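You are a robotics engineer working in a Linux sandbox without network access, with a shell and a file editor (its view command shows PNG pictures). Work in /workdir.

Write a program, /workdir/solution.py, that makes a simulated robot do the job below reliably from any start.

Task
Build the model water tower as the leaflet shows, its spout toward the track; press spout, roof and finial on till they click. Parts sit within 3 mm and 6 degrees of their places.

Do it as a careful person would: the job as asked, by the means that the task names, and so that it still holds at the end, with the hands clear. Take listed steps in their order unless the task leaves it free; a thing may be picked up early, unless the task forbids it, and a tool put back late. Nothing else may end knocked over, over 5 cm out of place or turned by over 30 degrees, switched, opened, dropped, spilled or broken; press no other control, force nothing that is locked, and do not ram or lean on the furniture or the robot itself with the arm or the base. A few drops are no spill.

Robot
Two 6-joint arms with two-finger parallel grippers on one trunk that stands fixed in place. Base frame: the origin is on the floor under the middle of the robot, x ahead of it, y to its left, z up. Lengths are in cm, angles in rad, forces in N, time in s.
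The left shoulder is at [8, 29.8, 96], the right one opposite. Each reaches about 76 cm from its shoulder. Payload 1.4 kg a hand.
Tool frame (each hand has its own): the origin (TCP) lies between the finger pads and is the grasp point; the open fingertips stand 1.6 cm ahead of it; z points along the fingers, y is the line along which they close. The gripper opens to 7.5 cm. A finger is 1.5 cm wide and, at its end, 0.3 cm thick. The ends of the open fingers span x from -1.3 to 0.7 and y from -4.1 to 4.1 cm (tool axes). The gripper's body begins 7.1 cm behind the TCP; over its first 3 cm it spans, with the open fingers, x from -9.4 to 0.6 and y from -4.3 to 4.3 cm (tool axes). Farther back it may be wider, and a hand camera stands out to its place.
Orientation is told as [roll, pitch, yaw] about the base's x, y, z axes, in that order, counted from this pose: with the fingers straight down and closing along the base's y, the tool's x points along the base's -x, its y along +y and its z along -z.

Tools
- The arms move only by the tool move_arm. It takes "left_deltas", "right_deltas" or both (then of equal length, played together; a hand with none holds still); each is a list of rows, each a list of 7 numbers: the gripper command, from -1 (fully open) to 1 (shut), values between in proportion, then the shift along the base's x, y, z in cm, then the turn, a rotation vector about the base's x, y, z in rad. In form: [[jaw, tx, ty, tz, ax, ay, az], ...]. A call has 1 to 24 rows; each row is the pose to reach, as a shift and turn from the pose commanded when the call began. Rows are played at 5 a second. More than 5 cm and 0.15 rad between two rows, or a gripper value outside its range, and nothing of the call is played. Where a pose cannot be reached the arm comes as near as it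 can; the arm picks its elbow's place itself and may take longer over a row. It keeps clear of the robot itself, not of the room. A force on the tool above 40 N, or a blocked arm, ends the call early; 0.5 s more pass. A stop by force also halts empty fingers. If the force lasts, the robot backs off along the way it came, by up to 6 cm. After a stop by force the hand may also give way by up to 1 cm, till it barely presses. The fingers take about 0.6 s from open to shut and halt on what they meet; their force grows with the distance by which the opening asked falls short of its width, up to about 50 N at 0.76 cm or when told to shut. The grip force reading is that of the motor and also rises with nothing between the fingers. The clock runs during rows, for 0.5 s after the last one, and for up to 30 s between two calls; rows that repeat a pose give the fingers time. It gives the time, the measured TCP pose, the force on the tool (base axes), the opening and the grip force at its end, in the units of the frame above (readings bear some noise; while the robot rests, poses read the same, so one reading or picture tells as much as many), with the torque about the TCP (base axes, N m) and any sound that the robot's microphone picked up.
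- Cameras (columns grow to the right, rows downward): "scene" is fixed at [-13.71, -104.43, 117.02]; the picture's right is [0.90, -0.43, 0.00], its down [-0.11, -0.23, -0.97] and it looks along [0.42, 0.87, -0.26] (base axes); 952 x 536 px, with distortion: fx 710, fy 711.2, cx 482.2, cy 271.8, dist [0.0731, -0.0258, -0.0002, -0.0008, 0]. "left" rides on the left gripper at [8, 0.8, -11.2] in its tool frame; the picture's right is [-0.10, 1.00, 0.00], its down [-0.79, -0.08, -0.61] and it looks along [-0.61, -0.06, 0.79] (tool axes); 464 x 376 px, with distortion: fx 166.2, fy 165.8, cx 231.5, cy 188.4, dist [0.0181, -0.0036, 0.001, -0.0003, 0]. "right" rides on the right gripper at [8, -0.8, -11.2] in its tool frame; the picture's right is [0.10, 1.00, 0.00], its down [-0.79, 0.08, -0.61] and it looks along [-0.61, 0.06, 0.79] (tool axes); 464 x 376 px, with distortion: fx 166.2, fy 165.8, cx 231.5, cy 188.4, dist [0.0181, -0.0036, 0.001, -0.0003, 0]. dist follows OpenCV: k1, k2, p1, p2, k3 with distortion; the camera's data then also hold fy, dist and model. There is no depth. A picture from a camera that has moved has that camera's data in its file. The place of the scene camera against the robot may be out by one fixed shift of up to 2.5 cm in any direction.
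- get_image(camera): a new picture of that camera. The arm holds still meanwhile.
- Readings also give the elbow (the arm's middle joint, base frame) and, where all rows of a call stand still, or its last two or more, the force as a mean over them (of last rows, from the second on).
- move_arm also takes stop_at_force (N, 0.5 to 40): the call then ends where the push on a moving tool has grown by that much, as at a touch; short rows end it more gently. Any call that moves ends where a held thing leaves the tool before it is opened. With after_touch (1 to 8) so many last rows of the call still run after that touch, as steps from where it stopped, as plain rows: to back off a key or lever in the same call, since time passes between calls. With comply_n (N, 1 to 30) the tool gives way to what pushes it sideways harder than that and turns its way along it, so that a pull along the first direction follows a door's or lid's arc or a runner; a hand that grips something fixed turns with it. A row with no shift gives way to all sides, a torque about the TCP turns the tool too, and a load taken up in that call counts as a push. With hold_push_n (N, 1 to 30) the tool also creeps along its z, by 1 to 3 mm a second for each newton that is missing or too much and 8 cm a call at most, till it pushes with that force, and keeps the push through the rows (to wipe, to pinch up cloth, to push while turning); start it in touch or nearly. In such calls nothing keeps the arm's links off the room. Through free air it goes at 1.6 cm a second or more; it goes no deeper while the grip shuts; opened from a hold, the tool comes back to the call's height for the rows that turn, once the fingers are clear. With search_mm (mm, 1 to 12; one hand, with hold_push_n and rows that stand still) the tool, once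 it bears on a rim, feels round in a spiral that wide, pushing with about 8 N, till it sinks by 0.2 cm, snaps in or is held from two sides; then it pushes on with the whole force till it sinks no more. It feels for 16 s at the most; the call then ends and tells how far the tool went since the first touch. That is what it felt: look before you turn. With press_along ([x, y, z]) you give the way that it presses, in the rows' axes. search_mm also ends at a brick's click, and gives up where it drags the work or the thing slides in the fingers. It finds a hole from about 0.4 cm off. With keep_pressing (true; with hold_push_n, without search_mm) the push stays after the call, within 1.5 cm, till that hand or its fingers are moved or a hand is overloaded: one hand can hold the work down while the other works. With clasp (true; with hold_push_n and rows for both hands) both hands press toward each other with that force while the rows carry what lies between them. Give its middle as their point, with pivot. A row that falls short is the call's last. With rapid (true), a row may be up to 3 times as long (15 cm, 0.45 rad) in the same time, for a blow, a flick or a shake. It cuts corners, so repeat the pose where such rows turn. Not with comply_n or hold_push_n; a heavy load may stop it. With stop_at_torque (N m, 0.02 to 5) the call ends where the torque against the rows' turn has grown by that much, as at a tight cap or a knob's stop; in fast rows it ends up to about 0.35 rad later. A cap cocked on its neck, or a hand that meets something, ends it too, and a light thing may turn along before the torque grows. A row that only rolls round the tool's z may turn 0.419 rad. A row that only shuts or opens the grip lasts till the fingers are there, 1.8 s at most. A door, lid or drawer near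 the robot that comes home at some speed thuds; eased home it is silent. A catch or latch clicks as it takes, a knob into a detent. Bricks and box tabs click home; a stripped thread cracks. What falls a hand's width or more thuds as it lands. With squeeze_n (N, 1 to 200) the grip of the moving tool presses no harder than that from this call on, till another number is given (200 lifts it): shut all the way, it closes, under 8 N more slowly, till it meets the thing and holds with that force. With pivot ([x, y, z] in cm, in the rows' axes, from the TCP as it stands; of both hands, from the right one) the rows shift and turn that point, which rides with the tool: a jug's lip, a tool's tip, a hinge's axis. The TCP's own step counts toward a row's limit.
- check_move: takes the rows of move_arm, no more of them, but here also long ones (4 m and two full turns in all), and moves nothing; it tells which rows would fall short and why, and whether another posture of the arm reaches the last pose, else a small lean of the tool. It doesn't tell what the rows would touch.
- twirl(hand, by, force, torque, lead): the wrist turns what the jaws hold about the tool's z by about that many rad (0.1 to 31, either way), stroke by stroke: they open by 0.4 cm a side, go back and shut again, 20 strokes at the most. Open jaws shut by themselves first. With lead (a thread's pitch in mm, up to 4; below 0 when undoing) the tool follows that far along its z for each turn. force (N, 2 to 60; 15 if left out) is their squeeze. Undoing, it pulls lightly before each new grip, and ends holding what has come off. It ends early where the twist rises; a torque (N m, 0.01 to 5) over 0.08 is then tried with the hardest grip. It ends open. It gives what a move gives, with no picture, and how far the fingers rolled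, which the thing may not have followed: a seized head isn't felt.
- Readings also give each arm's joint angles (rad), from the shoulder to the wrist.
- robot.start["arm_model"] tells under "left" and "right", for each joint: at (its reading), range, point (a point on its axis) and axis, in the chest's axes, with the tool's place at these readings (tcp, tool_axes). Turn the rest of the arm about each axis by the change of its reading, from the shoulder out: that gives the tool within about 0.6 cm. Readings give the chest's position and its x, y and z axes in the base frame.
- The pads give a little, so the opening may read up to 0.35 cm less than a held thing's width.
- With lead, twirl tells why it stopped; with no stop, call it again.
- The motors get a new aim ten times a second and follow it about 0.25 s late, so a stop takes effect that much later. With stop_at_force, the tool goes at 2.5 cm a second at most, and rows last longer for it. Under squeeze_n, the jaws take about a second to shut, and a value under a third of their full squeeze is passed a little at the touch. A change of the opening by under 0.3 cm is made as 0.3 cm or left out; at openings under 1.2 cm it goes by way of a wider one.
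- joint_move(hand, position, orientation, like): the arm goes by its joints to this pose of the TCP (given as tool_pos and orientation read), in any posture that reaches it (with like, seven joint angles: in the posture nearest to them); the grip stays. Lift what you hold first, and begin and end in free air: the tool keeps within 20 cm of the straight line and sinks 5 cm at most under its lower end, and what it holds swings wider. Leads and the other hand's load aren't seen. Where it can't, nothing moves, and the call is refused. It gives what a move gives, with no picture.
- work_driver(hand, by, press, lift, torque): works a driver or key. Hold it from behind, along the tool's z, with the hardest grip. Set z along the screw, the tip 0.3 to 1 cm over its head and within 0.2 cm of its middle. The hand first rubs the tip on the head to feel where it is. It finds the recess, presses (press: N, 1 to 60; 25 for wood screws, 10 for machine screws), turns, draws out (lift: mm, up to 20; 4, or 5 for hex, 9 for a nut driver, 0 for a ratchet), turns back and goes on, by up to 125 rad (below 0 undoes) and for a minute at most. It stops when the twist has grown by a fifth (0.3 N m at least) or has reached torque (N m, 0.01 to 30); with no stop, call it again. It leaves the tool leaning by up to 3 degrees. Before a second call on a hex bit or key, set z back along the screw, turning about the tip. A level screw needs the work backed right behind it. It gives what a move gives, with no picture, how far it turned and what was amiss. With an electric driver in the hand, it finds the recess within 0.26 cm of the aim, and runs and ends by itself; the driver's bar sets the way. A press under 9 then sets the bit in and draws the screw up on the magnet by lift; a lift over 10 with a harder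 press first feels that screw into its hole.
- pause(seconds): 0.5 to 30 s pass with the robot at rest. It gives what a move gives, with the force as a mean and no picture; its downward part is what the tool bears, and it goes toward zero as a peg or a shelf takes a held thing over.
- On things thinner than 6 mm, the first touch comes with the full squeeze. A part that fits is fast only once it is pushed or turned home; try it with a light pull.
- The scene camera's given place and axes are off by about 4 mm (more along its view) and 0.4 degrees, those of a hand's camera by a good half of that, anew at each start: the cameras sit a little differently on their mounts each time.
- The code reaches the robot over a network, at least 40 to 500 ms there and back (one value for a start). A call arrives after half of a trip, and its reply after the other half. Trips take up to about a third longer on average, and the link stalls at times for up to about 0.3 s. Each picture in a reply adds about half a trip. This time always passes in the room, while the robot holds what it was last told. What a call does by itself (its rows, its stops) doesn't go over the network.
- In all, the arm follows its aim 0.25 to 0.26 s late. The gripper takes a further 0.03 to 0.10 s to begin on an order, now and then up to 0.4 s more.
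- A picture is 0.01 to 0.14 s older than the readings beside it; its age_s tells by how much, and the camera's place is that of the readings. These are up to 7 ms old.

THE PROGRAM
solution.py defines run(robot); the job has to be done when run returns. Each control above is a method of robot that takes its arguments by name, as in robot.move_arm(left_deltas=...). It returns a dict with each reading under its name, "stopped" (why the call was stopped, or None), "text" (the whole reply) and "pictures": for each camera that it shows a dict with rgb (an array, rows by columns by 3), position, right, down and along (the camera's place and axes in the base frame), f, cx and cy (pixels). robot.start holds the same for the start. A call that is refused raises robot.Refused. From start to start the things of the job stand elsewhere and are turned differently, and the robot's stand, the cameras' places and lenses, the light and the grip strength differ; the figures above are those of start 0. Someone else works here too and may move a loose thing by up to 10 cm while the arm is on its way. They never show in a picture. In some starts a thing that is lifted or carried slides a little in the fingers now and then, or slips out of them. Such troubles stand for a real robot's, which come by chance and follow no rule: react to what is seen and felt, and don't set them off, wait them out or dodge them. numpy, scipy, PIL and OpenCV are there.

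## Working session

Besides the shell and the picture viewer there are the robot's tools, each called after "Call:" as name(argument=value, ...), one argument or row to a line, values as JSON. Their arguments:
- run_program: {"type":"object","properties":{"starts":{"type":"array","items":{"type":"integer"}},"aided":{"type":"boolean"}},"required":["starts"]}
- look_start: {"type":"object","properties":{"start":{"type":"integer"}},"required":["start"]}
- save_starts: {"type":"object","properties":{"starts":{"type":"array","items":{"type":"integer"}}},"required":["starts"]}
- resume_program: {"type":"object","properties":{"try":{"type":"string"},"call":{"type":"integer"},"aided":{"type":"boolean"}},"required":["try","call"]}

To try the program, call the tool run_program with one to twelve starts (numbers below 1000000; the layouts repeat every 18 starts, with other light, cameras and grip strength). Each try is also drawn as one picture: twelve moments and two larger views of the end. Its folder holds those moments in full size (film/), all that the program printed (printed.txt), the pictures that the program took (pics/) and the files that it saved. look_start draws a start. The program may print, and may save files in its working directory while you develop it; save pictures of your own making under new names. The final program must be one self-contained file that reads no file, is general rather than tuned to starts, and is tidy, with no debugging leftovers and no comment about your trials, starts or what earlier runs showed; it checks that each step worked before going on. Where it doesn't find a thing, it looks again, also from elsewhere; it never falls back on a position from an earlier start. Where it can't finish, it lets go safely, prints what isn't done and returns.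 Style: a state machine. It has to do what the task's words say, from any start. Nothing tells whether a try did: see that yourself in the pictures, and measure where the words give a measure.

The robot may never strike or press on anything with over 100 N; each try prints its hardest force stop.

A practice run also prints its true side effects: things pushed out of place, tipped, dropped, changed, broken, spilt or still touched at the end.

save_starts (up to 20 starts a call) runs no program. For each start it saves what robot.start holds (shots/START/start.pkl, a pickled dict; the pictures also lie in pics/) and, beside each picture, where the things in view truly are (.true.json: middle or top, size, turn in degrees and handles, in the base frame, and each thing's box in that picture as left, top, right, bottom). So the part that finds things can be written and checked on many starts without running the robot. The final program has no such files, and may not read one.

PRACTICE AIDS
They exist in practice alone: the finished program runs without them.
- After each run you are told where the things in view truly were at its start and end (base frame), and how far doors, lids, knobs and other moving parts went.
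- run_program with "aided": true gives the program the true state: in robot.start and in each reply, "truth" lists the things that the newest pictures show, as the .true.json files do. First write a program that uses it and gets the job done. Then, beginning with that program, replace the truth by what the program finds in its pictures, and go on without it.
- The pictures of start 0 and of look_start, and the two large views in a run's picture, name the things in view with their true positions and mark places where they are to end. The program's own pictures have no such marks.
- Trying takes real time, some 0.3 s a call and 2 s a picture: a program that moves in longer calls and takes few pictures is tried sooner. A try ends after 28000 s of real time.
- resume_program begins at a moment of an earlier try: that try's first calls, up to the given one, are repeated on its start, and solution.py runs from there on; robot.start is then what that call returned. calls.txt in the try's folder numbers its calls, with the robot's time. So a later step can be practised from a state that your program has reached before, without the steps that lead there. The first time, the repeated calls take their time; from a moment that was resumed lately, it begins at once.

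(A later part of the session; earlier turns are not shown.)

```bash
cd /workdir; cat src/b_shape.py src/c_view.py
```

```text
from a_geom import *
from scipy.spatial import ConvexHull

# ----------------------------------------------------------------------------
# Shapes: unions of convex solids, with the edges that a camera can see
# ----------------------------------------------------------------------------
SIDES = 16


def ring(r, z, n=SIDES):
    a = np.arange(n) * 2 * np.pi / n
    return np.column_stack([r * np.cos(a), r * np.sin(a), np.full(n, float(z))])


def corners(lo, hi):
    return np.array([[x, y, z] for x in (lo[0], hi[0]) for y in (lo[1], hi[1]) for z in (lo[2], hi[2])], float)


class Shape:
    def __init__(self, step):
        self.step = step
        self.faces, self.colours, self.hulls, self.flanks = [], [], [], []
        self.points, self.tangents, self.weights = [np.zeros((0, 3))], [np.zeros((0, 3))], [np.zeros(0)]

    def line(self, a, b, weight=1.0):
        n = max(1, round(norm(b - a) / self.step))
        margin = min(0.1, 0.12 / norm(b - a))
        s = margin + (1 - 2 * margin) * (np.arange(n) + 0.5) / n
        self.points.append(a + np.outer(s, b - a))
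        self.tangents.append(np.tile(unit(b - a), (n, 1)))
        self.weights.append(np.full(n, weight))

    def circle(self, r, z, T, weight=1.0):
        p = ring(r, z, max(8, round(2 * np.pi * r / self.step)))
        self.points.append(apply(T, p))
        self.tangents.append(unit(np.cross(Z, p)) @ T[:3, :3].T)
        self.weights.append(np.full(len(p), weight))

    def solid(self, vertices, colour, weight=1.0):
        hull = ConvexHull(vertices)
        planes = hull.equations
        self.faces.append(planes[np.unique(planes.round(3) + 0.0, axis=0, return_index=True)[1]])
        self.colours.append(colour)
        self.hulls.append(np.asarray(vertices, float)[hull.vertices])
        for i, others in enumerate(hull.neighbors if weight else []):
            for j in others[others > i]:
                if planes[i, :3] @ planes[j, :3] < 0.95:
                    self.line(*hull.points[np.intersect1d(hull.simplices[i], hull.simplices[j])], weight)
        return self

    def box(self, x, y, z, colour, weight=1.0):
        """A box; each span is a pair, or a width about zero."""
        spans = [s if np.ndim(s) else (-s / 2, s / 2) for s in (x, y, z)]
        return self.solid(corners(*zip(*spans)), colour, weight)

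    def lathe(self, profile, colour, T=np.eye(4), weight=1.0, rims=True):
        """A convex body of revolution about T's z axis from (radius, height) pairs."""
        self.solid(apply(T, np.vstack([ring(r, z) for r, z in profile])), colour, 0)
        if weight:
            self.flanks += [(T, a, b, weight) for a, b in zip(profile, profile[1:])]
            for r, z in profile:
                if rims and r > 0.15:
                    self.circle(r, z, T, weight)
        return self

    def rod(self, a, b, r, colour, weight=1.0):
        a, b = np.array(a, float), np.array(b, float)
        return self.lathe([(r, 0), (r, norm(b - a))], colour, pose(turn_onto(Z, b - a), a), weight, False)

    def patch(self, outline, colour, weight=1.0):
        """A level area of another colour: a print, or the dark mouth of a pocket."""
        outline = np.array(outline, float)
        self.solid(np.vstack([outline + 0.004 * Z, outline - 0.02 * Z]), colour, 0)
        for a, b in zip(outline, np.roll(outline, 1, axis=0)):
            self.line(a, b, weight)
        return self

    def pocket(self, x, y, z, wide, long, colour, weight=1.0):
        return self.patch([[x + i * wide / 2, y + j * long / 2, z] for i, j in ((-1, -1), (1, -1), (1, 1), (-1, 1))],
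                          colour, weight)

    def bore(self, x, y, z, r, colour, weight=1.0):
        T = pose(None, [x, y, z])
        self.solid(apply(T, np.vstack([ring(r, -0.004), ring(r, 0.004)])), colour, 0)
        self.circle(r, 0, T, weight)
        return self

    def done(self):
        self.points, self.tangents = np.vstack(self.points), np.vstack(self.tangents)
        self.weights = np.concatenate(self.weights)
        self.planes = np.vstack(self.faces)
        self.owner = np.repeat(np.arange(len(self.faces)), [len(f) for f in self.faces])
        self.first = np.searchsorted(self.owner, np.arange(len(self.faces)))
        self.colours = np.array(self.colours, float)
        self.vertices = np.vstack(self.hulls)
        self.low, self.high = self.vertices.min(0), self.vertices.max(0)
        self.centre = (self.low + self.high) / 2
        self.radius = float(np.linalg.norm(self.vertices - self.centre, axis=1).max())
        return self

    def outline(self, eye):
        """Edge points, their tangents and weights, with the flanks of round solids as seen from eye."""
        points, tangents, weights = [self.points], [self.tangents], [self.weights]
        for T, (r0, z0), (r1, z1), weight in self.flanks:
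            e = (eye - T[:3, 3]) @ T[:3, :3]
            c = (r0 + (r1 - r0) * (e[2] - z0) / (z1 - z0)) / max(math.hypot(e[0], e[1]), 1e-6)
            if abs(c) < 0.97:
                n = max(1, round(math.hypot(z1 - z0, r1 - r0) / self.step))
                for side in (-1, 1):
                    phi = math.atan2(e[1], e[0]) + side * math.acos(c)
                    a, b = (apply(T, [r * math.cos(phi), r * math.sin(phi), z]) for r, z in ((r0, z0), (r1, z1)))
                    points.append(a + np.outer((np.arange(n) + 0.5) / n, b - a))
                    tangents.append(np.tile(unit(b - a), (n, 1)))
                    weights.append(np.full(n, weight))
        return np.vstack(points), np.vstack(tangents), np.concatenate(weights)

    def cast(self, T, eye, rays, grow=0.0):
        """Where unit rays from eye first meet the shape at the pose T: distance, colour and normal."""
        depth, colour, normal = np.full(len(rays), np.inf), np.zeros((len(rays), 3)), np.zeros((len(rays), 3))
        to = apply(T, self.centre) - eye
        ahead, reach = rays @ to, self.radius + 2 * grow
        near = np.flatnonzero((to @ to - ahead ** 2 < reach ** 2) & (ahead > -reach))
        if len(near):
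            normals = self.planes[:, :3] @ T[:3, :3].T
            height = normals @ (eye - T[:3, 3]) + self.planes[:, 3] - grow
            slope = (normals @ rays[near].T).astype(np.float32)
            slope[np.abs(slope) < 1e-7] = 1e-7
            t = -height[:, None].astype(np.float32) / slope
            enter = np.where(slope < 0, t, -np.inf)
            t_in = np.maximum.reduceat(enter, self.first)
            t_out = np.minimum.reduceat(np.where(slope > 0, t, np.inf), self.first)
            t_in[(t_in > t_out) | (t_in < 0)] = np.inf
            which = t_in.argmin(0)
            depth[near], colour[near] = t_in.min(0), self.colours[which]
            normal[near] = normals[np.where(self.owner[:, None] == which, enter, -np.inf).argmax(0)]
        return depth, colour, normal

    def distance(self, T, points):
        """A lower bound of each point's distance from the shape at the pose T; below zero inside."""
        local = (points - T[:3, 3]) @ T[:3, :3]
        d = np.linalg.norm(np.maximum(np.maximum(self.low - local, local - self.high), 0), axis=1)
        near = np.flatnonzero(d < 3.0)
        if len(near):
            height = self.planes[:, :3] @ local[near].T + self.planes[:, 3:]
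            inner = np.maximum.reduceat(height, self.first).min(0)
            d[near] = np.where(d[near] > 0, np.maximum(d[near], inner), inner)
        return d
from b_shape import *

# ----------------------------------------------------------------------------
# Pictures, and the fit of a shape's edges to them
# ----------------------------------------------------------------------------
TABLE_Z = 72.0
TABLE_GREY = np.array([150.0, 150.0, 150.0])


def lookup(image, uv, how=cv2.INTER_LINEAR):
    flat = uv.reshape(-1, 2).astype(np.float32)
    grid = np.pad(flat, ((0, -len(flat) % 256 or 256), (0, 0))).reshape(-1, 256, 2)
    out = cv2.remap(image, grid, None, how, borderMode=cv2.BORDER_REPLICATE)
    return out.reshape((-1,) + image.shape[2:])[:len(flat)].reshape(uv.shape[:-1] + image.shape[2:])


class View:
    """One picture with its lens. T is the camera's pose; its axes are right, down and along."""

    def __init__(self, picture):
        self.rgb = np.asarray(picture["rgb"], np.float32)[..., :3]
        self.size = np.array(self.rgb.shape[1::-1])
        self.focal = np.array([picture["f"], picture.get("fy", picture["f"])], float)
        self.middle = np.array([picture["cx"], picture["cy"]], float)
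        self.dist = np.array(picture.get("dist", np.zeros(5)), float)
        u, _, vt = np.linalg.svd(np.column_stack([picture[k] for k in ("right", "down", "along")]))
        self.T = pose(u @ vt, picture["position"])
        self.smooth = cv2.GaussianBlur(self.rgb, (0, 0), 0.5)
        self.du = cv2.Scharr(self.smooth, -1, 1, 0) / 32
        self.dv = cv2.Scharr(self.smooth, -1, 0, 1) / 32
        self.grain = max(0.35, 1.1 * float(np.median(np.abs(self.du.mean(2)))))

    def bend(self, xy):
        k1, k2, p1, p2, k3 = self.dist
        x, y = xy[..., 0], xy[..., 1]
        r2 = np.minimum(x * x + y * y, 5.0)
        k = 1 + r2 * (k1 + r2 * (k2 + r2 * k3))
        return np.stack([x * k + 2 * p1 * x * y + p2 * (r2 + 2 * x * x),
                         y * k + 2 * p2 * x * y + p1 * (r2 + 2 * y * y)], -1)

    def project(self, points):
        c = (points - self.T[:3, 3]) @ self.T[:3, :3]
        depth = np.maximum(c[..., 2:], 0.05)
        return self.bend(np.clip(c[..., :2] / depth, -9, 9)) * self.focal + self.middle

    def rays(self, uv):
        goal = (np.asarray(uv, float) - self.middle) / self.focal
        xy = goal.copy()
        for _ in range(4):
            xy += goal - self.bend(xy)
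        return unit(np.concatenate([xy, np.ones(xy.shape[:-1] + (1,))], -1)) @ self.T[:3, :3].T

    def on_level(self, uv, z):
        rays = self.rays(uv)
        return self.T[:3, 3] + rays * ((z - self.T[2, 3]) / np.minimum(rays[..., 2:], -1e-3))

    def inside(self, uv, border=3):
        return ((uv > border) & (uv < self.size - 1 - border)).all(-1)

    def pixel_rates(self, points, normals):
        """How many pixels each point's picture moves along its 2-D normal for a shift of 1 cm."""
        uv = self.project(points)
        return np.stack([((self.project(points + 0.01 * a) - uv) * normals).sum(-1) for a in (X, Y, Z)], -1) / 0.01


def cast_scene(scene, eye, rays):
    """The first hit of each ray among (shape, pose) pairs, the table or the walls."""
    down = rays[:, 2] < -0.25
    depth = np.where(down, (TABLE_Z - 0.6 - eye[2]) / np.minimum(rays[:, 2], -0.25), 500.0)
    colour = np.where(down[:, None], TABLE_GREY, np.nan)
    normal = np.tile(Z, (len(rays), 1))
    for shape, T in scene:
        d, c, n = shape.cast(T, eye, rays)
        first = d < depth
        depth[first], colour[first], normal[first] = d[first], c[first], n[first]
    return depth, colour, normal


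def shaded(colour, normal):
    return colour * (0.62 + 0.38 * np.maximum(normal[:, 2:], -0.4))


class Edges:
    """The edges of a shape that a view should show, with the step in colour expected across each."""

    def __init__(self, view, shape, T, scene=(), blockers=()):
        eye = view.T[:3, 3]
        local, tangents, weights = shape.outline(apply(inv(T), eye))
        points = apply(T, local)
        uv = view.project(points)
        along = (view.project(points + 0.02 * tangents @ T[:3, :3].T) - uv) / 0.02
        reach = np.linalg.norm(points - eye, axis=1)
        spacing = np.linalg.norm(along, axis=1)
        keep = view.inside(uv) & (spacing > 0.2 * view.focal[0] / reach) & (reach > 2.5)
        rays = unit(points - eye)
        slack = 0.06 + 0.004 * reach
        keep[keep] = shape.cast(T, eye, rays[keep])[0] > (reach - slack)[keep]
        self.possible = float((weights * np.minimum(1, spacing * shape.step / 2.5))[keep].sum())
        for other, at in scene:
            keep[keep] = other.cast(at, eye, rays[keep])[0] > (reach - slack - 0.1)[keep]
        for other, at, grow in blockers:
            keep[keep] = other.cast(at, eye, rays[keep], grow)[0] > (reach - slack - 1.6 * grow)[keep]
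        normals = unit(along[keep] @ [[0, 1], [-1, 0]])
        everything = [(shape, T)] + list(scene) + [b[:2] for b in blockers]
        sides = np.vstack([uv[keep] + 0.7 * normals, uv[keep] - 0.7 * normals])
        depth, colour, facing = cast_scene(everything, eye, view.rays(sides))
        n = len(normals)
        lit = shaded(colour, facing)
        step, level = lit[:n] - lit[n:], (lit[:n] + lit[n:]).mean(1) / 2
        same = (colour[:n] == colour[n:]).all(1)
        crease = (facing[:n] * facing[n:]).sum(1) < 0.8
        real = ~same | crease | (np.abs(depth[:n] - depth[n:]) > 1.0)
        strength = np.nan_to_num(np.linalg.norm(step, axis=1) / (1.73 * level))
        self.sure = np.clip((strength - 0.2) / 0.25, 0, 1)[real] * np.where(same, 0.8, 1.0)[real]
        self.step = unit(np.nan_to_num(step))[real]
        hue = np.nan_to_num(unit(colour[:n]) - unit(colour[n:]))[real]
        self.hue = unit(hue) * np.clip(np.linalg.norm(hue, axis=1, keepdims=True) / 0.12 - 0.3, 0, 1)
        self.local, self.uv, self.normals = local[keep][real], uv[keep][real], normals[real]
        self.weights = ((weights * np.minimum(1, spacing * shape.step / 2.5))[keep] * np.where(same, 0.4, 1.0))[real]
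        self.view, self.shape = view, shape

    def response(self, uv):
        """How much the picture looks like each edge at the pixels uv (edge by candidate by 2), in grey levels."""
        view, n = self.view, self.normals[:, None]
        du, dv = lookup(view.du, uv, cv2.INTER_CUBIC), lookup(view.dv, uv, cv2.INTER_CUBIC)
        across = du * n[..., :1] + dv * n[..., 1:]
        askew = np.linalg.norm(dv * n[..., :1] - du * n[..., 1:], axis=-1)
        size = np.linalg.norm(across, axis=-1)
        signed = (across * self.step[:, None]).sum(-1)
        tone = unit(lookup(view.smooth, uv))
        tint = ((across - tone * (across * tone).sum(-1, keepdims=True)) * self.hue[:, None]).sum(-1)
        sure = self.sure[:, None]
        value = sure * np.maximum(signed, 0.15 * size) + (1 - sure) * size + 1.5 * tint
        return np.maximum(value, 0) * size ** 2 / (size ** 2 + 2 * askew ** 2 + 1e-6) / 1.73

    def profiles(self, T, span):
        """Along each edge's normal: the offsets, the response there, and the offsets' rates for a nudge of T."""
        points = apply(T, self.local)
        uv = self.view.project(points)
        offsets = np.arange(-span, span + 0.01, 0.5)
        where = uv[:, None] + offsets[:, None] * self.normals[:, None]
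        response = self.response(where) * self.view.inside(where, 1)
        rates = self.view.pixel_rates(points, self.normals)
        return offsets, response, np.hstack([rates, np.cross(points - T[:3, 3], rates)])

    def peaks(self, offsets, response):
        """The response's summits: their offsets (to a fraction of a pixel) and how clear each is (0 to 1)."""
        left, mid, right = response[:, :-2], response[:, 1:-1], response[:, 2:]
        top = (mid >= left) & (mid > right)
        fine = offsets[1:-1] + 0.25 * (left - right) / np.minimum(left + right - 2 * mid, -1e-6) * top
        clear = mid ** 2 / (mid ** 2 + (3.0 * self.view.grain + 1.0) ** 2)
        return fine, top * clear * np.sqrt(mid / (response.max(1, keepdims=True) + 1e-6)) ** 0.5


def search_pose(edges, T, cov, rng, tries=1500):
    """The pose within the spread cov whose edges agree best with the picture, by sampling and narrowing."""
    root = np.linalg.cholesky(cov + 1e-12 * np.eye(6))
    rates = edges.profiles(T, 1)[2] @ root
    spread = float(np.percentile(np.linalg.norm(rates, axis=1), 80))
    if spread < 0.7:
        return T
    offsets, response, _ = edges.profiles(T, min(30, math.ceil(3 * spread + 2)))
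    clear = edges.peaks(offsets, response)[1].astype(np.float32)
    pick = rng.permutation(len(clear))[:250]
    clear, rates, weights = clear[pick], rates[pick], edges.weights[pick] / edges.weights[pick].sum()
    rows, best = np.arange(len(pick))[:, None], rng.normal(size=(tries, 6)) * 1.2
    best[0] = 0
    width = max(0.7, spread / 4)
    while True:
        reach = int(4 * width) + 1
        kernel = np.exp(-0.5 * (np.arange(-reach, reach + 1) / (2 * width)) ** 2)
        padded = np.pad(clear, ((0, 0), (reach, reach)))
        table = np.max([k * padded[:, i:i + clear.shape[1]] for i, k in enumerate(kernel)], axis=0)
        table = np.pad(table - table.mean(1, keepdims=True), ((0, 0), (1, 1)))
        step = np.linalg.cholesky(np.linalg.inv(np.eye(6) * 2 + (rates.T * weights) @ rates * 3 / width ** 2))
        for _ in range(3):
            index = np.clip(np.rint((rates @ best.T - offsets[0]) * 2).astype(int), 0, table.shape[1] - 1)
            score = weights @ table[rows, index] - 0.004 * (best ** 2).sum(1)
            elite = best[np.argsort(-score)[:tries // 12]]
            best = np.vstack([elite] + [elite + rng.normal(size=elite.shape) @ step.T for _ in range(7)])
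        if width <= 0.7:
            return nudged(T, root @ best[0])
        width = max(0.7, width / 1.8)


class Fit:
    """A shape's pose fitted to one view, starting from the pose prior with the spread cov.

    info and pull give the picture's own evidence about a nudge d of T: 0.5 d' info d - pull' d is its cost.
    match is the share of the visible edges that were found, seen the share of the edges that nothing hides.
    """

    def __init__(self, view, shape, prior, cov, scene, blockers, rng, start=None):
        self.T, self.match, self.seen, self.count = prior if start is None else start, 0.0, 0.0, 0.0
        edges = Edges(view, shape, self.T, scene, blockers)
        if len(edges.uv) < 8:
            return
        if start is None:
            self.T = search_pose(edges, prior, cov, rng)
        hold = np.linalg.inv(cov + 1e-12 * np.eye(6))
        for widths in ((1.5, 1.0), (0.8, 0.6, 0.5, 0.5)):
            if np.abs(view.project(apply(self.T, edges.local)) - edges.uv).max() > 0.7:
                edges = Edges(view, shape, self.T, scene, blockers)
            if len(edges.uv) < 8:
                return
            offsets, response, rates = edges.profiles(self.T, 4)
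            fine, clear = edges.peaks(offsets, response)
            rows, d, away = np.arange(len(fine)), np.zeros(6), gap(prior, self.T)
            for width in np.repeat(widths, 2):
                trust = clear / (1 + ((fine - (rates @ d)[:, None]) / width) ** 2 / 2) ** 2
                chosen = trust.argmax(1)
                found, w = fine[rows, chosen], trust[rows, chosen] * edges.weights / 0.4 ** 2
                self.info = (rates.T * w) @ rates
                d = np.linalg.solve(self.info + hold, rates.T @ (w * found) - hold @ away)
            self.T, self.miss = nudged(self.T, d), found - rates @ d
        self.pull = rates.T @ (w * self.miss)
        self.edges, self.trust = edges, trust[rows, chosen]
        self.count = float(edges.weights.sum())
        self.match = float(edges.weights @ self.trust) / self.count
        self.seen = self.count / max(edges.possible, 1e-6)
        self.surprise = float(gap(prior, self.T) @ hold @ gap(prior, self.T))
```

View /workdir/start0/pics/000_scene.png

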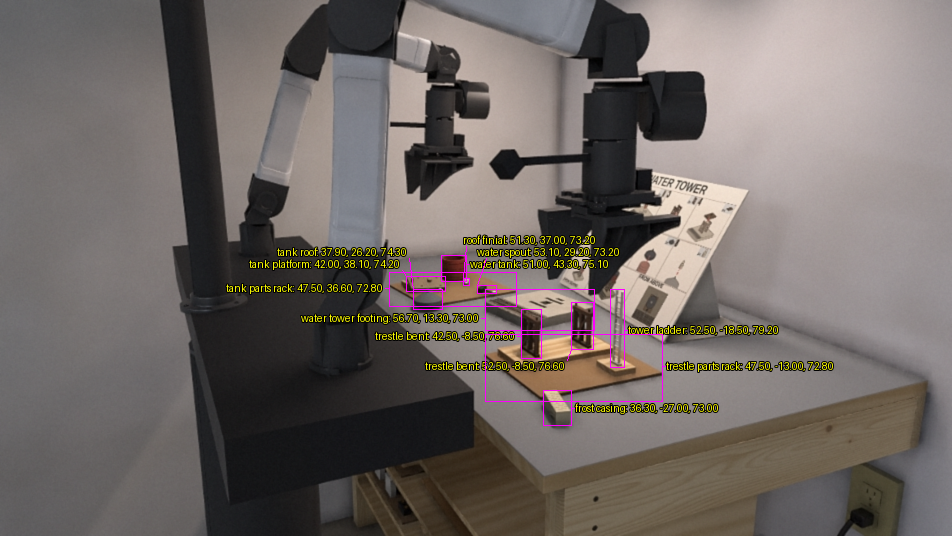

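```bash
cd /workdir; cat dev/ex.py dev/pparts.py dev/P.json dev/ba.py dev/sh.py dev/sheet.py tt.py; cat solution.py
```

```text
"""exploration helpers"""
import sys,pickle,time; sys.path.insert(0,'/workdir/src')
from a_geom import *
np.set_printoptions(precision=3,suppress=True,linewidth=200)
class A:
    def __init__(s,robot,h,log):
        s.r,s.h,s.log=robot,h,log
        d=robot.start
        s.chest=pose(np.array(d['chest axes']).T,d['chest position'])
        am=d.get('arm_model') or pickle.load(open('/workdir/shots/0/start.pkl','rb'))['arm_model']
        s.k=Kinematics(am[h],s.chest)
        s.take(d); s.cmd=s.T.copy(); s.jaw=-1
    def take(s,r):
        s.last=r
        s.T=pose(from_rpy(r[s.h+'_orientation']),r[s.h+'_tool_pos']); s.q=np.array(r[s.h+'_joint angles'])[REAL_JOINTS]
        s.F=np.array(r[s.h+'_force']); s.w=r[s.h+'_grip_width']
    def rows(s,Ts,**kw):
        for i in range(0,len(Ts),24):
            part=Ts[i:i+24]
            r=s.r.move_arm(**{s.h+'_deltas':[[float(s.jaw)]+[float(x) for x in gap(s.cmd,T)] for T in part]},**kw)
            s.take(r); s.cmd=part[-1].copy()
            if r['stopped']:
                print('stopped',r['stopped']); s.cmd=s.T.copy(); return r
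        return r
    def line(s,T,step=4,**kw):
        g=gap(s.cmd,T); n=int(max(norm(g[:3])/step,norm(g[3:])/0.13))+1
        return s.rows([between(s.cmd,T,(i+1)/n) for i in range(n)],**kw)
    def via(s,T,zsafe=97):
        """up, across in joint space, down"""
        up=shifted(s.cmd,Z*max(0,zsafe-s.cmd[2,3])); ov=shifted(T,Z*max(0,zsafe-T[2,3]))
        while s.k.slack(up)<0.0 and up[2,3]>s.cmd[2,3]: up=shifted(up,-Z)
        while s.k.slack(ov)<0.0 and ov[2,3]>T[2,3]: ov=shifted(ov,-Z)
        Ts=[]
        def seg(A,B):
            g=gap(A,B); n=int(max(norm(g[:3])/4,norm(g[3:])/0.13))+1
            return [between(A,B,(i+1)/n) for i in range(n)]
        Ts+=seg(s.cmd,up)
        q0,q1=s.k.inverse(up),s.k.inverse(ov)
        n=2
        while True:
            P=[s.k.forward(q0+(q1-q0)*i/n) for i in range(n+1)]
            G=np.array([gap(a,b) for a,b in zip(P,P[1:])])
            if np.linalg.norm(G[:,:3],axis=1).max()<4.3 and np.linalg.norm(G[:,3:],axis=1).max()<0.135: break
            n+=1
        Ts+=P[1:]+seg(ov,T)
        return s.rows(Ts)
    def pic(s,tag='',cam=None):
        r=s.r.get_image(camera=cam or s.h); p=r['pictures'][cam or s.h]
        s.log.append(dict(tag=tag,hand=s.h,cam=cam or s.h,pic=p,q=s.q,T=s.T,cmd=s.cmd,w=s.w,truth=r.get('truth')))
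        return p
def tilted(az,tilt,roll=0):
    return rot(Z*az)@rot(-Y*tilt)@HAND_DOWN@rot(Z*roll)
def save(log,name='log.pkl'): pickle.dump(log,open(name,'wb'))
"""parametric parts for measuring"""
import sys; sys.path.insert(0,'/workdir/src')
from c_view import *
P=dict(
 f_y0=-9.5,f_slot=2.2,f_sw=5.3,f_st=0.95,f_pk=2.1,f_lad=3.85,f_lw=2.1,f_lt=0.95,f_bal=-5.5,f_w=15.,f_l=16.,f_h=2.,
 r_w=19.,r_l=22.,r_h=0.6,
 a_x0=-8.6,a_x1=-0.4,a_y=9.0,a_h=1.6,a_bx0=3.0,a_bx1=8.0,a_by0=2.8,a_by1=7.2,
 t_x0=-9.,t_x1=-3.,t_y0=-8.,t_y1=-2.,t_w=0.6,t_h=1.6,t_px=3.,t_py=-5.,
 c_w=2.,c_h=6.9,
 b_w=5.2,b_t=0.8,b_sill=1.0,b_cap=6.3,b_top=6.9,b_h=7.6,b_px=2.15,b_pr=0.2,b_post=2.15,b_pw=0.6,b_pt=0.6,b_mw=0.6,b_dw=0.25,b_dt=0.25,b_dz0=1.2,b_dz1=6.1,
 p_w=5.8,p_y0=-4.8,p_y1=2.9,p_t=0.8,p_hx=2.15,p_hy=2.2,p_hr=0.27,p_br=0.5,p_bh=1.55,p_gy=-4.0,p_gw=0.45,p_gl=0.45,p_gh=1.7,
 k_r=2.72,k_h=5.0,k_ri=2.38,k_z0=0.6,k_dz=1.1,
 o_r=2.95,o_pr=2.35,o_z0=0.7,o_z1=1.3,o_z2=2.8,o_nr=0.28,o_h=3.5,o_cr=0.35,
 n_r=0.65,n_z1=1.2,n_r2=0.28,n_z2=1.25,n_r3=0.42,n_z3=1.75,n_h=2.3,n_r4=0.05,
 s_w=1.2,s_l=1.2,s_h=2.9,s_z0=1.3,s_y1=-3.3,s_z1=3.0,s_y2=-3.45,s_z2=2.4,s_r=0.2,
 l_w=2.0,l_t=0.8,l_f=1.0,l_h=12.8,l_x=0.75,l_rw=0.25,l_rt=0.3,l_z0=1.8,l_dz=1.0,l_rr=0.07,
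 g_x0=0.6,g_x1=-0.1,g_tz=1.6,g_tt=0.3,
)
import json,os
if os.path.exists('/workdir/dev/P.json'): P.update(json.load(open('/workdir/dev/P.json')))
CONCRETE,DARK,BALLAST=(205,195,170),(55,52,45),(140,125,105)
BOARD,PINE,BROWN,CREAM,DECK=(200,150,95),(240,205,145),(80,52,42),(235,225,180),(165,135,100)
RED,SLATE,WHITE,BLACK,STEEL=(165,65,55),(110,112,120),(245,240,230),(48,46,48),(205,205,205)
def mk(name,p,k=1.0):
    class O: pass
    o=O(); o.__dict__.update(p); p=o
    if name=='footing':
        s=Shape(0.3*k).box(p.f_w,(p.f_y0,p.f_y0+p.f_l),(-p.f_h,0),CONCRETE)
        s.pocket(0,(p.f_y0+p.f_bal)/2+0.05,0,p.f_w-0.1,p.f_bal-p.f_y0-0.1,BALLAST,0).line(np.array([-7.4,p.f_bal,0]),np.array([7.4,p.f_bal,0]))
        for y,w,l in ((-p.f_slot,p.f_sw,p.f_st),(p.f_slot,p.f_sw,p.f_st),(0,p.f_pk,p.f_pk),(p.f_lad,p.f_lw,p.f_lt)): s.pocket(0,y,0,w,l,DARK)
    elif name=='trestle rack':
        s=Shape(0.6*k).box(p.r_w,p.r_l,(0,p.r_h),BOARD).box((p.a_x0,p.a_x1),2*p.a_y,(p.r_h,p.a_h),PINE).box((p.a_bx0,p.a_bx1),(p.a_by0,p.a_by1),(p.r_h,p.a_h),PINE)
    elif name=='tank rack':
        s=Shape(0.6*k).box(p.r_w,p.r_l,(0,p.r_h),BOARD)
        for y in (p.t_y0,p.t_y1): s.box((p.t_x0,p.t_x1),(y-p.t_w/2,y+p.t_w/2),(p.r_h,p.t_h),PINE)
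    elif name=='casing':
        s=Shape(0.25*k).box(p.c_w,p.c_w,(0,p.c_h),CREAM)
    elif name=='bent':
        s=Shape(0.25*k).box(p.b_w,p.b_t,(0,p.b_sill),BROWN).box(p.b_w,p.b_t,(p.b_cap,p.b_top),BROWN)
        s.box(p.b_mw,p.b_pt,(p.b_sill,p.b_cap),BROWN)
        for i in (-1,1):
            s.box((i*p.b_post-p.b_pw/2,i*p.b_post+p.b_pw/2),p.b_pt,(p.b_sill,p.b_cap),BROWN)
            s.lathe([(p.b_pr,p.b_top),(p.b_pr,p.b_h)],BROWN,pose(None,[i*p.b_px,0,0]))
            s.rod([i*p.b_post,0,p.b_dz0],[-i*p.b_post,0,p.b_dz1],p.b_dw/2,BROWN,0.5)
    elif name=='platform':
        s=Shape(0.25*k).box(p.p_w,(p.p_y0,p.p_y1),(0,p.p_t),DECK).lathe([(p.p_br,p.p_t),(p.p_br,p.p_bh)],DECK)
        s.box(p.p_gw,(p.p_gy-p.p_gl/2,p.p_gy+p.p_gl/2),(p.p_t,p.p_gh),BLACK)
        for i in (-1,1):
            for j in (-1,1): s.bore(i*p.p_hx,j*p.p_hy,p.p_t,p.p_hr,DARK)
    elif name=='tank':
        s=Shape(0.25*k).lathe([(p.k_r,0),(p.k_r,p.k_h)],RED).bore(0,0,p.k_h,p.k_ri,(80,32,28))
    elif name=='roof':
        s=Shape(0.25*k).lathe([(p.o_pr,0),(p.o_pr,p.o_z0)],SLATE).lathe([(p.o_r,p.o_z0),(p.o_r,p.o_z1),(p.o_cr,p.o_z2)],SLATE).lathe([(p.o_nr,p.o_z2),(p.o_nr,p.o_h)],SLATE)
    elif name=='finial':
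        s=Shape(0.15*k).lathe([(p.n_r,0),(p.n_r,p.n_z1)],WHITE).lathe([(p.n_r2,p.n_z1),(p.n_r3,p.n_z3),(p.n_r4,p.n_h)],WHITE,rims=False)
    elif name=='spout':
        s=Shape(0.2*k).box(p.s_w,p.s_l,(0,p.s_h),BLACK).rod([0,-p.s_l/2+.1,p.s_z0],[0,p.s_y1,p.s_z1],p.s_r,STEEL,0.5).rod([0,p.s_y1,p.s_z1],[0,p.s_y2,p.s_z2],p.s_r,STEEL,0.5)
    elif name=='ladder':
        s=Shape(0.3*k).box(p.l_w,p.l_t,(0,p.l_f),STEEL)
        for i in (-1,1): s.box((i*p.l_x-p.l_rw/2,i*p.l_x+p.l_rw/2),p.l_rt,(p.l_f,p.l_h),STEEL)
        z=p.l_z0
        for i in range(11): s.rod([-p.l_x,0,z+i*p.l_dz],[p.l_x,0,z+i*p.l_dz],p.l_rr,STEEL,0.5)
    return s.done()
TRUE={'water tower footing':'footing','trestle parts rack':'trestle rack','tank parts rack':'tank rack','frost casing':'casing','trestle bent':'bent','tank platform':'platform','water tank':'tank','tank roof':'roof','roof finial':'finial','water spout':'spout','tower ladder':'ladder'}
def draw(view,items,sc=3,box=None,fits=()):
    """items: (shape,T)"""
    im=cv2.resize(view.rgb.astype(np.uint8),None,fx=sc,fy=sc,interpolation=cv2.INTER_CUBIC)
    for i,(s,T) in enumerate(items):
        e=Edges(view,s,T,[x for j,x in enumerate(items) if j!=i])
        for uv in e.uv: cv2.circle(im,tuple(int(v) for v in np.rint((uv+.5)*sc*16-8)),16,(0,255,255),-1,cv2.LINE_AA,4)
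    for f in fits:
        if not hasattr(f,'edges'): continue
        for uv,t in zip(view.project(apply(f.T,f.edges.local)),f.trust): cv2.circle(im,tuple(int(v) for v in np.rint((uv+.5)*sc*16-8)),16,(0,255,0) if t>0.5 else (255,255,0) if t>.2 else (255,0,255),-1,cv2.LINE_AA,4)
    if box is not None: im=im[int(box[1]*sc):int(box[3]*sc),int(box[0]*sc):int(box[2]*sc)]
    return im
def sheet(ims,cols,name='/workdir/m.png'):
    h,w=max(i.shape[0] for i in ims),max(i.shape[1] for i in ims)
    ims=[np.pad(i,((0,h-i.shape[0]),(0,w-i.shape[1]),(0,0))) for i in ims]
    while len(ims)%cols: ims.append(ims[0]*0)
    cv2.imwrite(name,np.vstack([np.hstack(ims[i:i+cols]) for i in range(0,len(ims),cols)])[...,::-1].astype(np.uint8))
def flip(im,text=''):
    im=np.ascontiguousarray(im[::-1,::-1]); cv2.putText(im,str(text),(4,18),0,0.6,(255,255,0),2); return im
np.set_printoptions(precision=3,suppress=True,linewidth=200)
for k,v in dict(g_xf=0.62,g_xf2=0.62,g_xb=-0.5,g_xb2=-4.65,g_tz=1.55,g_t0=0.3,g_t1=0.65,g_t2=1.9,g_i0=0.0,g_i2=0.15,g_ib=0.15,g_xb1=-2.0,g_i1=0.05).items(): P.setdefault(k,v)
GRIP=(52,52,55)
def mkhand(p,w,edges=True):
    class O: pass
    o=O(); o.__dict__.update(p); p=o
    s=Shape(0.3); h=w/2
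    for i in (-1,1):
        def sec(z,xf,xb,yi,yo,yb=None): return [[xf,i*(h+yi),z],[xb,i*(h+(yi if yb is None else yb)),z],[xf,i*(h+yo),z],[xb,i*(h+yo),z]]
        xm=p.g_xf+(p.g_xf2-p.g_xf)*p.g_tz/(p.g_tz+2.85)
        a=sec(p.g_tz,p.g_xf,p.g_xb,p.g_i0,p.g_t0); b=sec(0,xm,p.g_xb1,p.g_i1,p.g_t1); c=sec(-2.85,p.g_xf2,p.g_xb2,p.g_i2,p.g_t2,p.g_ib)
        s.solid(np.array(a+b),GRIP,1.0*edges).solid(np.array(b+c),GRIP,1.0*edges)
        s.solid(np.array(c+sec(-4.6,0.65,-9.3,0.3,3.2)+sec(-6,0.65,-9.3,0.3,3.2)),GRIP,0)
    s.box((-9.4,0.7),8.8,(-8.2,-5.8),GRIP,0).lathe([(2.8,-20),(2.8,-8.2)],GRIP,pose(None,[-4.4,0,0]),0)
    return s.done()
{"f_y0": -9.8138, "f_slot": 2.1001, "f_sw": 5.2616, "f_st": 0.8542, "f_pk": 2.0526, "f_lad": 3.6989, "f_lw": 2.0641, "f_lt": 0.8551, "f_bal": -5.494, "f_w": 15.0, "f_l": 16.0, "f_h": 1.954, "r_w": 18.9735, "r_l": 22.0003, "r_h": 0.5651, "a_x0": -8.5214, "a_x1": -0.5246, "a_y": 9.0116, "a_h": 1.5855, "a_bx0": 3.0261, "a_bx1": 8.0065, "a_by0": 3.0339, "a_by1": 7.0121, "t_x0": -7.7788, "t_x1": -3.2206, "t_y0": -8.5181, "t_y1": -3.0051, "t_w": 0.573, "t_h": 1.565, "t_px": 3.0, "t_py": -5.0, "c_w": 2.0225, "c_h": 6.838, "b_w": 5.1968, "b_t": 0.7895, "b_sill": 1.2563, "b_cap": 6.3317, "b_top": 6.9478, "b_h": 7.4518, "b_px": 2.0015, "b_pr": 0.1758, "b_post": 2.1039, "b_pw": 0.5325, "b_pt": 0.7966, "b_mw": 0.535, "b_dw": 0.0679, "b_dt": 0.25, "b_dz0": 1.2573, "b_dz1": 6.4524, "p_w": 5.8152, "p_y0": -4.6039, "p_y1": 3.1056, "p_t": 0.7609, "p_hx": 2.0053, "p_hy": 2.1066, "p_hr": 0.2511, "p_br": 0.5017, "p_bh": 1.4728, "p_gy": -3.8999, "p_gw": 0.4202, "p_gl": 0.4389, "p_gh": 1.6059, "k_r": 2.812, "k_h": 4.9143, "k_ri": 2.4882, "k_z0": 0.6, "k_dz": 1.1, "o_r": 2.9495, "o_pr": 2.35, "o_z0": 0.7, "o_z1": 1.4794, "o_z2": 3.0382, "o_nr": 0.3199, "o_h":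 3.5103, "o_cr": 0.35, "n_r": 0.6539, "n_z1": 1.2241, "n_r2": 0.2251, "n_z2": 1.25, "n_r3": 0.4369, "n_z3": 1.8034, "n_h": 2.3848, "n_r4": 0.05, "s_w": 1.1319, "s_l": 1.1475, "s_h": 2.9994, "s_z0": 1.3079, "s_y1": -3.0865, "s_z1": 2.9515, "s_y2": -3.567, "s_z2": 2.5378, "s_r": 0.1299, "l_w": 2.0, "l_t": 0.8, "l_f": 1.0, "l_h": 12.8, "l_x": 0.75, "l_rw": 0.25, "l_rt": 0.3, "l_z0": 1.8, "l_dz": 1.0, "l_rr": 0.07, "g_x0": 0.6, "g_x1": -0.1, "g_tz": 1.6, "g_tt": 0.3, "g_xf": 0.62, "g_xf2": 0.62, "g_xb": -0.5, "g_xb2": -4.65, "g_t0": 0.3, "g_t1": 0.65, "g_t2": 1.9, "g_i0": 0.0, "g_i2": 0.15, "g_ib": 0.15, "g_xb1": -2.0, "g_i1": 0.05}from pparts import *
import pickle,time
from scipy.spatial import cKDTree
def skew(r): return np.array([[0,-r[2],r[1]],[r[2],0,-r[0]],[-r[1],r[0],0]])
def carry(r):
    "nudge about a -> nudge about a+r"
    A=np.eye(6); A[:3,3:]=-skew(r); return A
rng=np.random.default_rng(0)
def load(path,idx=None):
    log=pickle.load(open(path,'rb')); vs=[]
    for i,e in enumerate(log):
        if idx is not None and i not in idx: continue
        if e['cam']=='scene': continue
        v=View(e['pic']); v.e=e; v.i=i; v.T0=v.T.copy(); v.mount=inv(e['T'])@v.T; v.objs=[]; v.f0=v.focal.copy(); v.m0=v.middle.copy()
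        A=carry(v.T[:3,3]-e['T'][:3,3]); v.cov=A@np.diag([.5,.5,.5,.05,.05,.05])**2@A.T
        v.hand=mkhand(P,e['w'],False); vs.append(v)
    return vs
def blockers(v): return [(v.hand,v.T@inv(v.mount),0.3)] if getattr(v,'hand',None) else []
def ba(views,objs,free,widths,intr=False,verbose=True,hide=(),psig=0.3,builder=None):
    """objs: id->dict(name,T,T0,cov)"""
    builder=builder or (lambda o,p: mk(o['name'],p))
    ids=list(objs); nv=len(views); P0=dict(P)
    N=6*nv+6*len(ids)+len(free)+3
    for width in widths:
        cache={}
        def shp(i,k=None):
            key=(objs[i]['name'],objs[i].get('arg'),k)
            if key not in cache: cache[key]=builder(objs[i],P if k is None else {**P,k:P[k]+0.004})
            return cache[key]
        H=np.zeros((N,N)); g=np.zeros(N); st={}
        for a,v in enumerate(views):
            v.res={}
            for i in v.objs:
                o=objs[i]; s=shp(i)
                scene=[(shp(j),objs[j]['T']) for j in ids if j!=i and objs[j].get('run')==o.get('run')]+list(hide)
                e=Edges(v,s,o['T'],scene,blockers(v))
                if len(e.uv)<8: continue
                off,resp,rates=e.profiles(o['T'],max(4,math.ceil(width*2.5))); fine,clear=e.peaks(off,resp)
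                tr=clear/(1+(fine/width)**2/2)**2; c=tr.argmax(1); r=np.arange(len(c)); found=fine[r,c]; w=tr[r,c]*e.weights/0.4**2
                v.res[i]=(e,tr[r,c],found)
                J=np.zeros((len(r),N)); b=6*nv+6*ids.index(i)
                J[:,b:b+6]=rates; J[:,6*a:6*a+6]=-rates@carry(o['T'][:3,3]-v.T[:3,3])
                eye=apply(inv(o['T']),v.T[:3,3]); pts,tan,_=s.outline(eye); _,me=cKDTree(pts).query(e.local)
                for k,key in enumerate(free):
                    if key[0]!=o['key'] and not (key[0]=='r' and o['key'] in 'at'): continue
                    p2,t2,_=shp(i,key).outline(eye)
                    f=lambda p,t: np.hstack([p,0.5*t[:,:1]*t,0.5*t[:,1:2]*t,0.5*t[:,2:]*t])
                    _,nn=cKDTree(f(p2,t2)).query(f(pts[me],tan[me])); d=p2[nn]-pts[me]; d-=tan[me]*(d*tan[me]).sum(1,keepdims=True)
                    d[np.linalg.norm(d,axis=1)>0.06]=0
                    J[:,6*nv+6*len(ids)+k]=((d/0.004)@o['T'][:3,:3].T*rates[:,:3]).sum(1)
                if intr:
                    J[:,-3]=((e.uv-v.middle)*e.normals).sum(1); J[:,-2:]=e.normals
                u=np.flatnonzero(np.abs(J).sum(0)); Ju=J[:,u]
                H[np.ix_(u,u)]+=(Ju.T*w)@Ju; g[u]+=Ju.T@(w*found)
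                q=st.setdefault(o['name'],np.zeros(4)); q+=[e.weights.sum(),e.weights@tr[r,c],w@found**2,w.sum()]
            W=np.linalg.inv(v.cov); H[6*a:6*a+6,6*a:6*a+6]+=W; g[6*a:6*a+6]+=W@gap(v.T,v.T0)
            b=6*nv+6*k; W=np.linalg.inv(objs[i]['cov']); H[b:b+6,b:b+6]+=W; g[b:b+6]+=W@gap(objs[i]['T'],objs[i]['T0'])
        b=6*nv+6*len(ids)
        for k,key in enumerate(free): H[b+k,b+k]+=1/psig**2; g[b+k]+=(P0[key]-P[key])/psig**2
        H[-3:,-3:]+=np.diag([1/0.02**2,1/4,1/4])
        d=np.linalg.solve(H,g)*1.4
        for a,v in enumerate(views):
            v.T=nudged(v.T,d[6*a:6*a+6]); v.focal=v.focal*(1+d[-3]); v.middle=v.middle+d[-2:]
        for k,i in enumerate(ids): objs[i]['T']=nudged(objs[i]['T'],d[6*nv+6*k:][:6])
        for k,key in enumerate(free): P[key]+=d[b+k]
    C=np.linalg.inv(H)
    for a,v in enumerate(views): v.post=C[6*a:6*a+6,6*a:6*a+6]
    if verbose:
        print({k:'%.2f rms %.2f'%(q[1]/q[0],(q[2]/q[3])**.5) for k,q in st.items()})
        print(' '.join('%s=%.3f(%.3f)'%(k,P[k],C[b+j,b+j]**.5) for j,k in enumerate(free)))
        if intr: print('intr',views[0].focal/views[0].f0,views[0].middle-views[0].m0)
KEY={'footing':'f','trestle rack':'a','tank rack':'t','casing':'c','bent':'b','platform':'p','tank':'k','roof':'o','finial':'n','spout':'s','ladder':'l','hand':'g'}
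def obj(name,T,sd,**kw): return dict(name=name,key=KEY[name],T=T.copy(),T0=T.copy(),cov=np.diag(np.array(sd,float)**2),**kw)
def show(v,objs,sc=2,box=None):
    im=cv2.resize(v.rgb.astype(np.uint8),None,fx=sc,fy=sc,interpolation=cv2.INTER_CUBIC)
    for i,(e,tr,found) in v.res.items():
        for uv,t in zip(e.uv,tr): cv2.circle(im,tuple(int(x) for x in np.rint((uv+.5)*sc*16-8)),16,(0,255,0) if t>0.5 else (255,255,0) if t>.2 else (255,0,255),-1,cv2.LINE_AA,4)
    if box is not None:
        box=np.clip(box,0,999); im=im[int(box[1]*sc):int(box[3]*sc),int(box[0]*sc):int(box[2]*sc)]
    return flip(im,v.i)
def savep(): json.dump({k:round(float(v),4) for k,v in P.items()},open('/workdir/dev/P.json','w'))
from ba import *
def closeups(vs,objs,keys,n=4,px=400):
    ims=[]
    for k in keys:
        s=mk(objs[k]['name'],P); c=apply(objs[k]['T'],s.centre)
        vv=sorted([v for v in vs if k in v.res],key=lambda v:-v.res[k][0].weights.sum()/norm(v.T[:3,3]-c))
        vv=vv[:2*n:2] if len(vv)>=2*n else vv[:n]
        for v in vv:
            uv=v.project(apply(objs[k]['T'],s.vertices)); m=(uv.max(0)+uv.min(0))/2; h=int((uv.max(0)-uv.min(0)).max()*.6)+3; m=m.astype(int)
            ims.append(show(v,objs,max(1,px//(2*h)),[m[0]-h,m[1]-h,m[0]+h,m[1]+h]))
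    sheet(ims,max(n,4))
if __name__=='__main__':
    vs,objs=pickle.load(open(sys.argv[1],'rb')); closeups(vs,objs,sys.argv[2].split(','),int(sys.argv[3]))
import sys,pickle,numpy as np,cv2
log=pickle.load(open(sys.argv[1],'rb')); tag=sys.argv[2]; 
box=[int(v) for v in sys.argv[3].split(',')] if len(sys.argv)>3 else [0,0,464,376]
sc=float(sys.argv[4]) if len(sys.argv)>4 else 1; cols=int(sys.argv[5]) if len(sys.argv)>5 else 3
ims=[]
for i,e in enumerate(log):
    if tag in e['tag']:
        im=e['pic']['rgb'][box[1]:box[3],box[0]:box[2]]
        if e['cam']!='scene': im=im[::-1,::-1]
        im=cv2.resize(np.ascontiguousarray(im),None,fx=sc,fy=sc,interpolation=cv2.INTER_CUBIC)
        cv2.putText(im,str(i),(4,18),0,0.6,(255,255,0),2); ims.append(im)
while len(ims)%cols: ims.append(ims[0]*0)
cv2.imwrite('/workdir/m.png',np.vstack([np.hstack(ims[i:i+cols]) for i in range(0,len(ims),cols)])[...,::-1])
import json,pickle,glob,sys
import numpy as np
for s in map(int,sys.argv[1:]):
    th={}
    for c in ['scene','left','right']:
        for t in json.load(open(f'shots/{s}/pics/000_{c}.true.json'))['things']:
            th[(t['name'],tuple(t['centre']))]=t
    d=pickle.load(open(f'shots/{s}/start.pkl','rb'))
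    print('---',s,d['left_tool_pos'],d['right_tool_pos'],np.round(d['pictures']['scene']['position'],1),d['chest position'], d['pictures']['left']['f'])
    for k in sorted(th):
        t=th[k]; print('   ',t['name'],t['centre'],t['size'],t['yaw'],t['tilt'],t['foot_top_z'])
import sys; sys.path.insert(0,'/workdir/dev')
from ex import *
def run(robot):
    log=[]
    L,R=A(robot,'left',log),A(robot,'right',log)
    sc=robot.start['pictures']['scene']
    c=sc['position']+sc['along']*36
    azc=math.atan2(sc['along'][1],sc['along'][0])
    for az in (azc-np.pi/2,azc-np.pi*.75,azc-np.pi):
        T=pose(tilted(az,0),c+[-3*math.cos(az),-3*math.sin(az),-2]); print(T[:3,3],R.k.slack(T))
        for j in (-1,0.6):
            R.jaw=j; R.via(T,90); R.rows([T]*3); R.pic('grip',cam='scene')
    T=pose(tilted(0,0.5),[45,-30,100]); R.via(T)
    for j in (-1,-.5,0,.5,.8,1):
        R.jaw=j; R.rows([T]*3); R.pic('jaw'); print(j,R.w,R.last['right_grasp_force'])
    T=pose(tilted(0.7,0.35),[35,-7,84]); R.via(T,92); R.rows([T]*2); R.pic('small')
    def rep(tag,pic=True):
        g=gap(R.cmd,R.T); print(tag,'cmd',gap(T,R.cmd)[:3],'err',g[:3],g[3:],'dq',R.q-R.k.inverse(R.cmd),R.F)
        if pic: R.pic('small')
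    rep('0')
    for ax in (X,Y,Z):
        for d in (0.1,0.2,0.3,0.5,0.3,0.1,0,-0.2,0):
            R.rows([shifted(T,ax*d)]); rep('step',d in(0.2,0.5,0.1,-0.2))
    rng=np.random.default_rng(0)
    for amp in (0.004,0.008,0.016):
      for k in range(3):
        G=shifted(T,rng.normal(size=3)*0.5); q=R.k.inverse(G)
        R.rows([G]); rep('plain',False)
        seq=[]
        for i in range(8): seq+=[G@inv(R.k.forward(q))@R.k.forward(q+amp*(-1)**i*(1-i/8)*np.array([1,1,-1,1,1,1]))]*2
        R.rows(seq+[G]); rep('dither %.3f'%amp,k==0)
    robot.pause(seconds=5); R.rows([R.cmd]); rep('pause')
    save(log)
```

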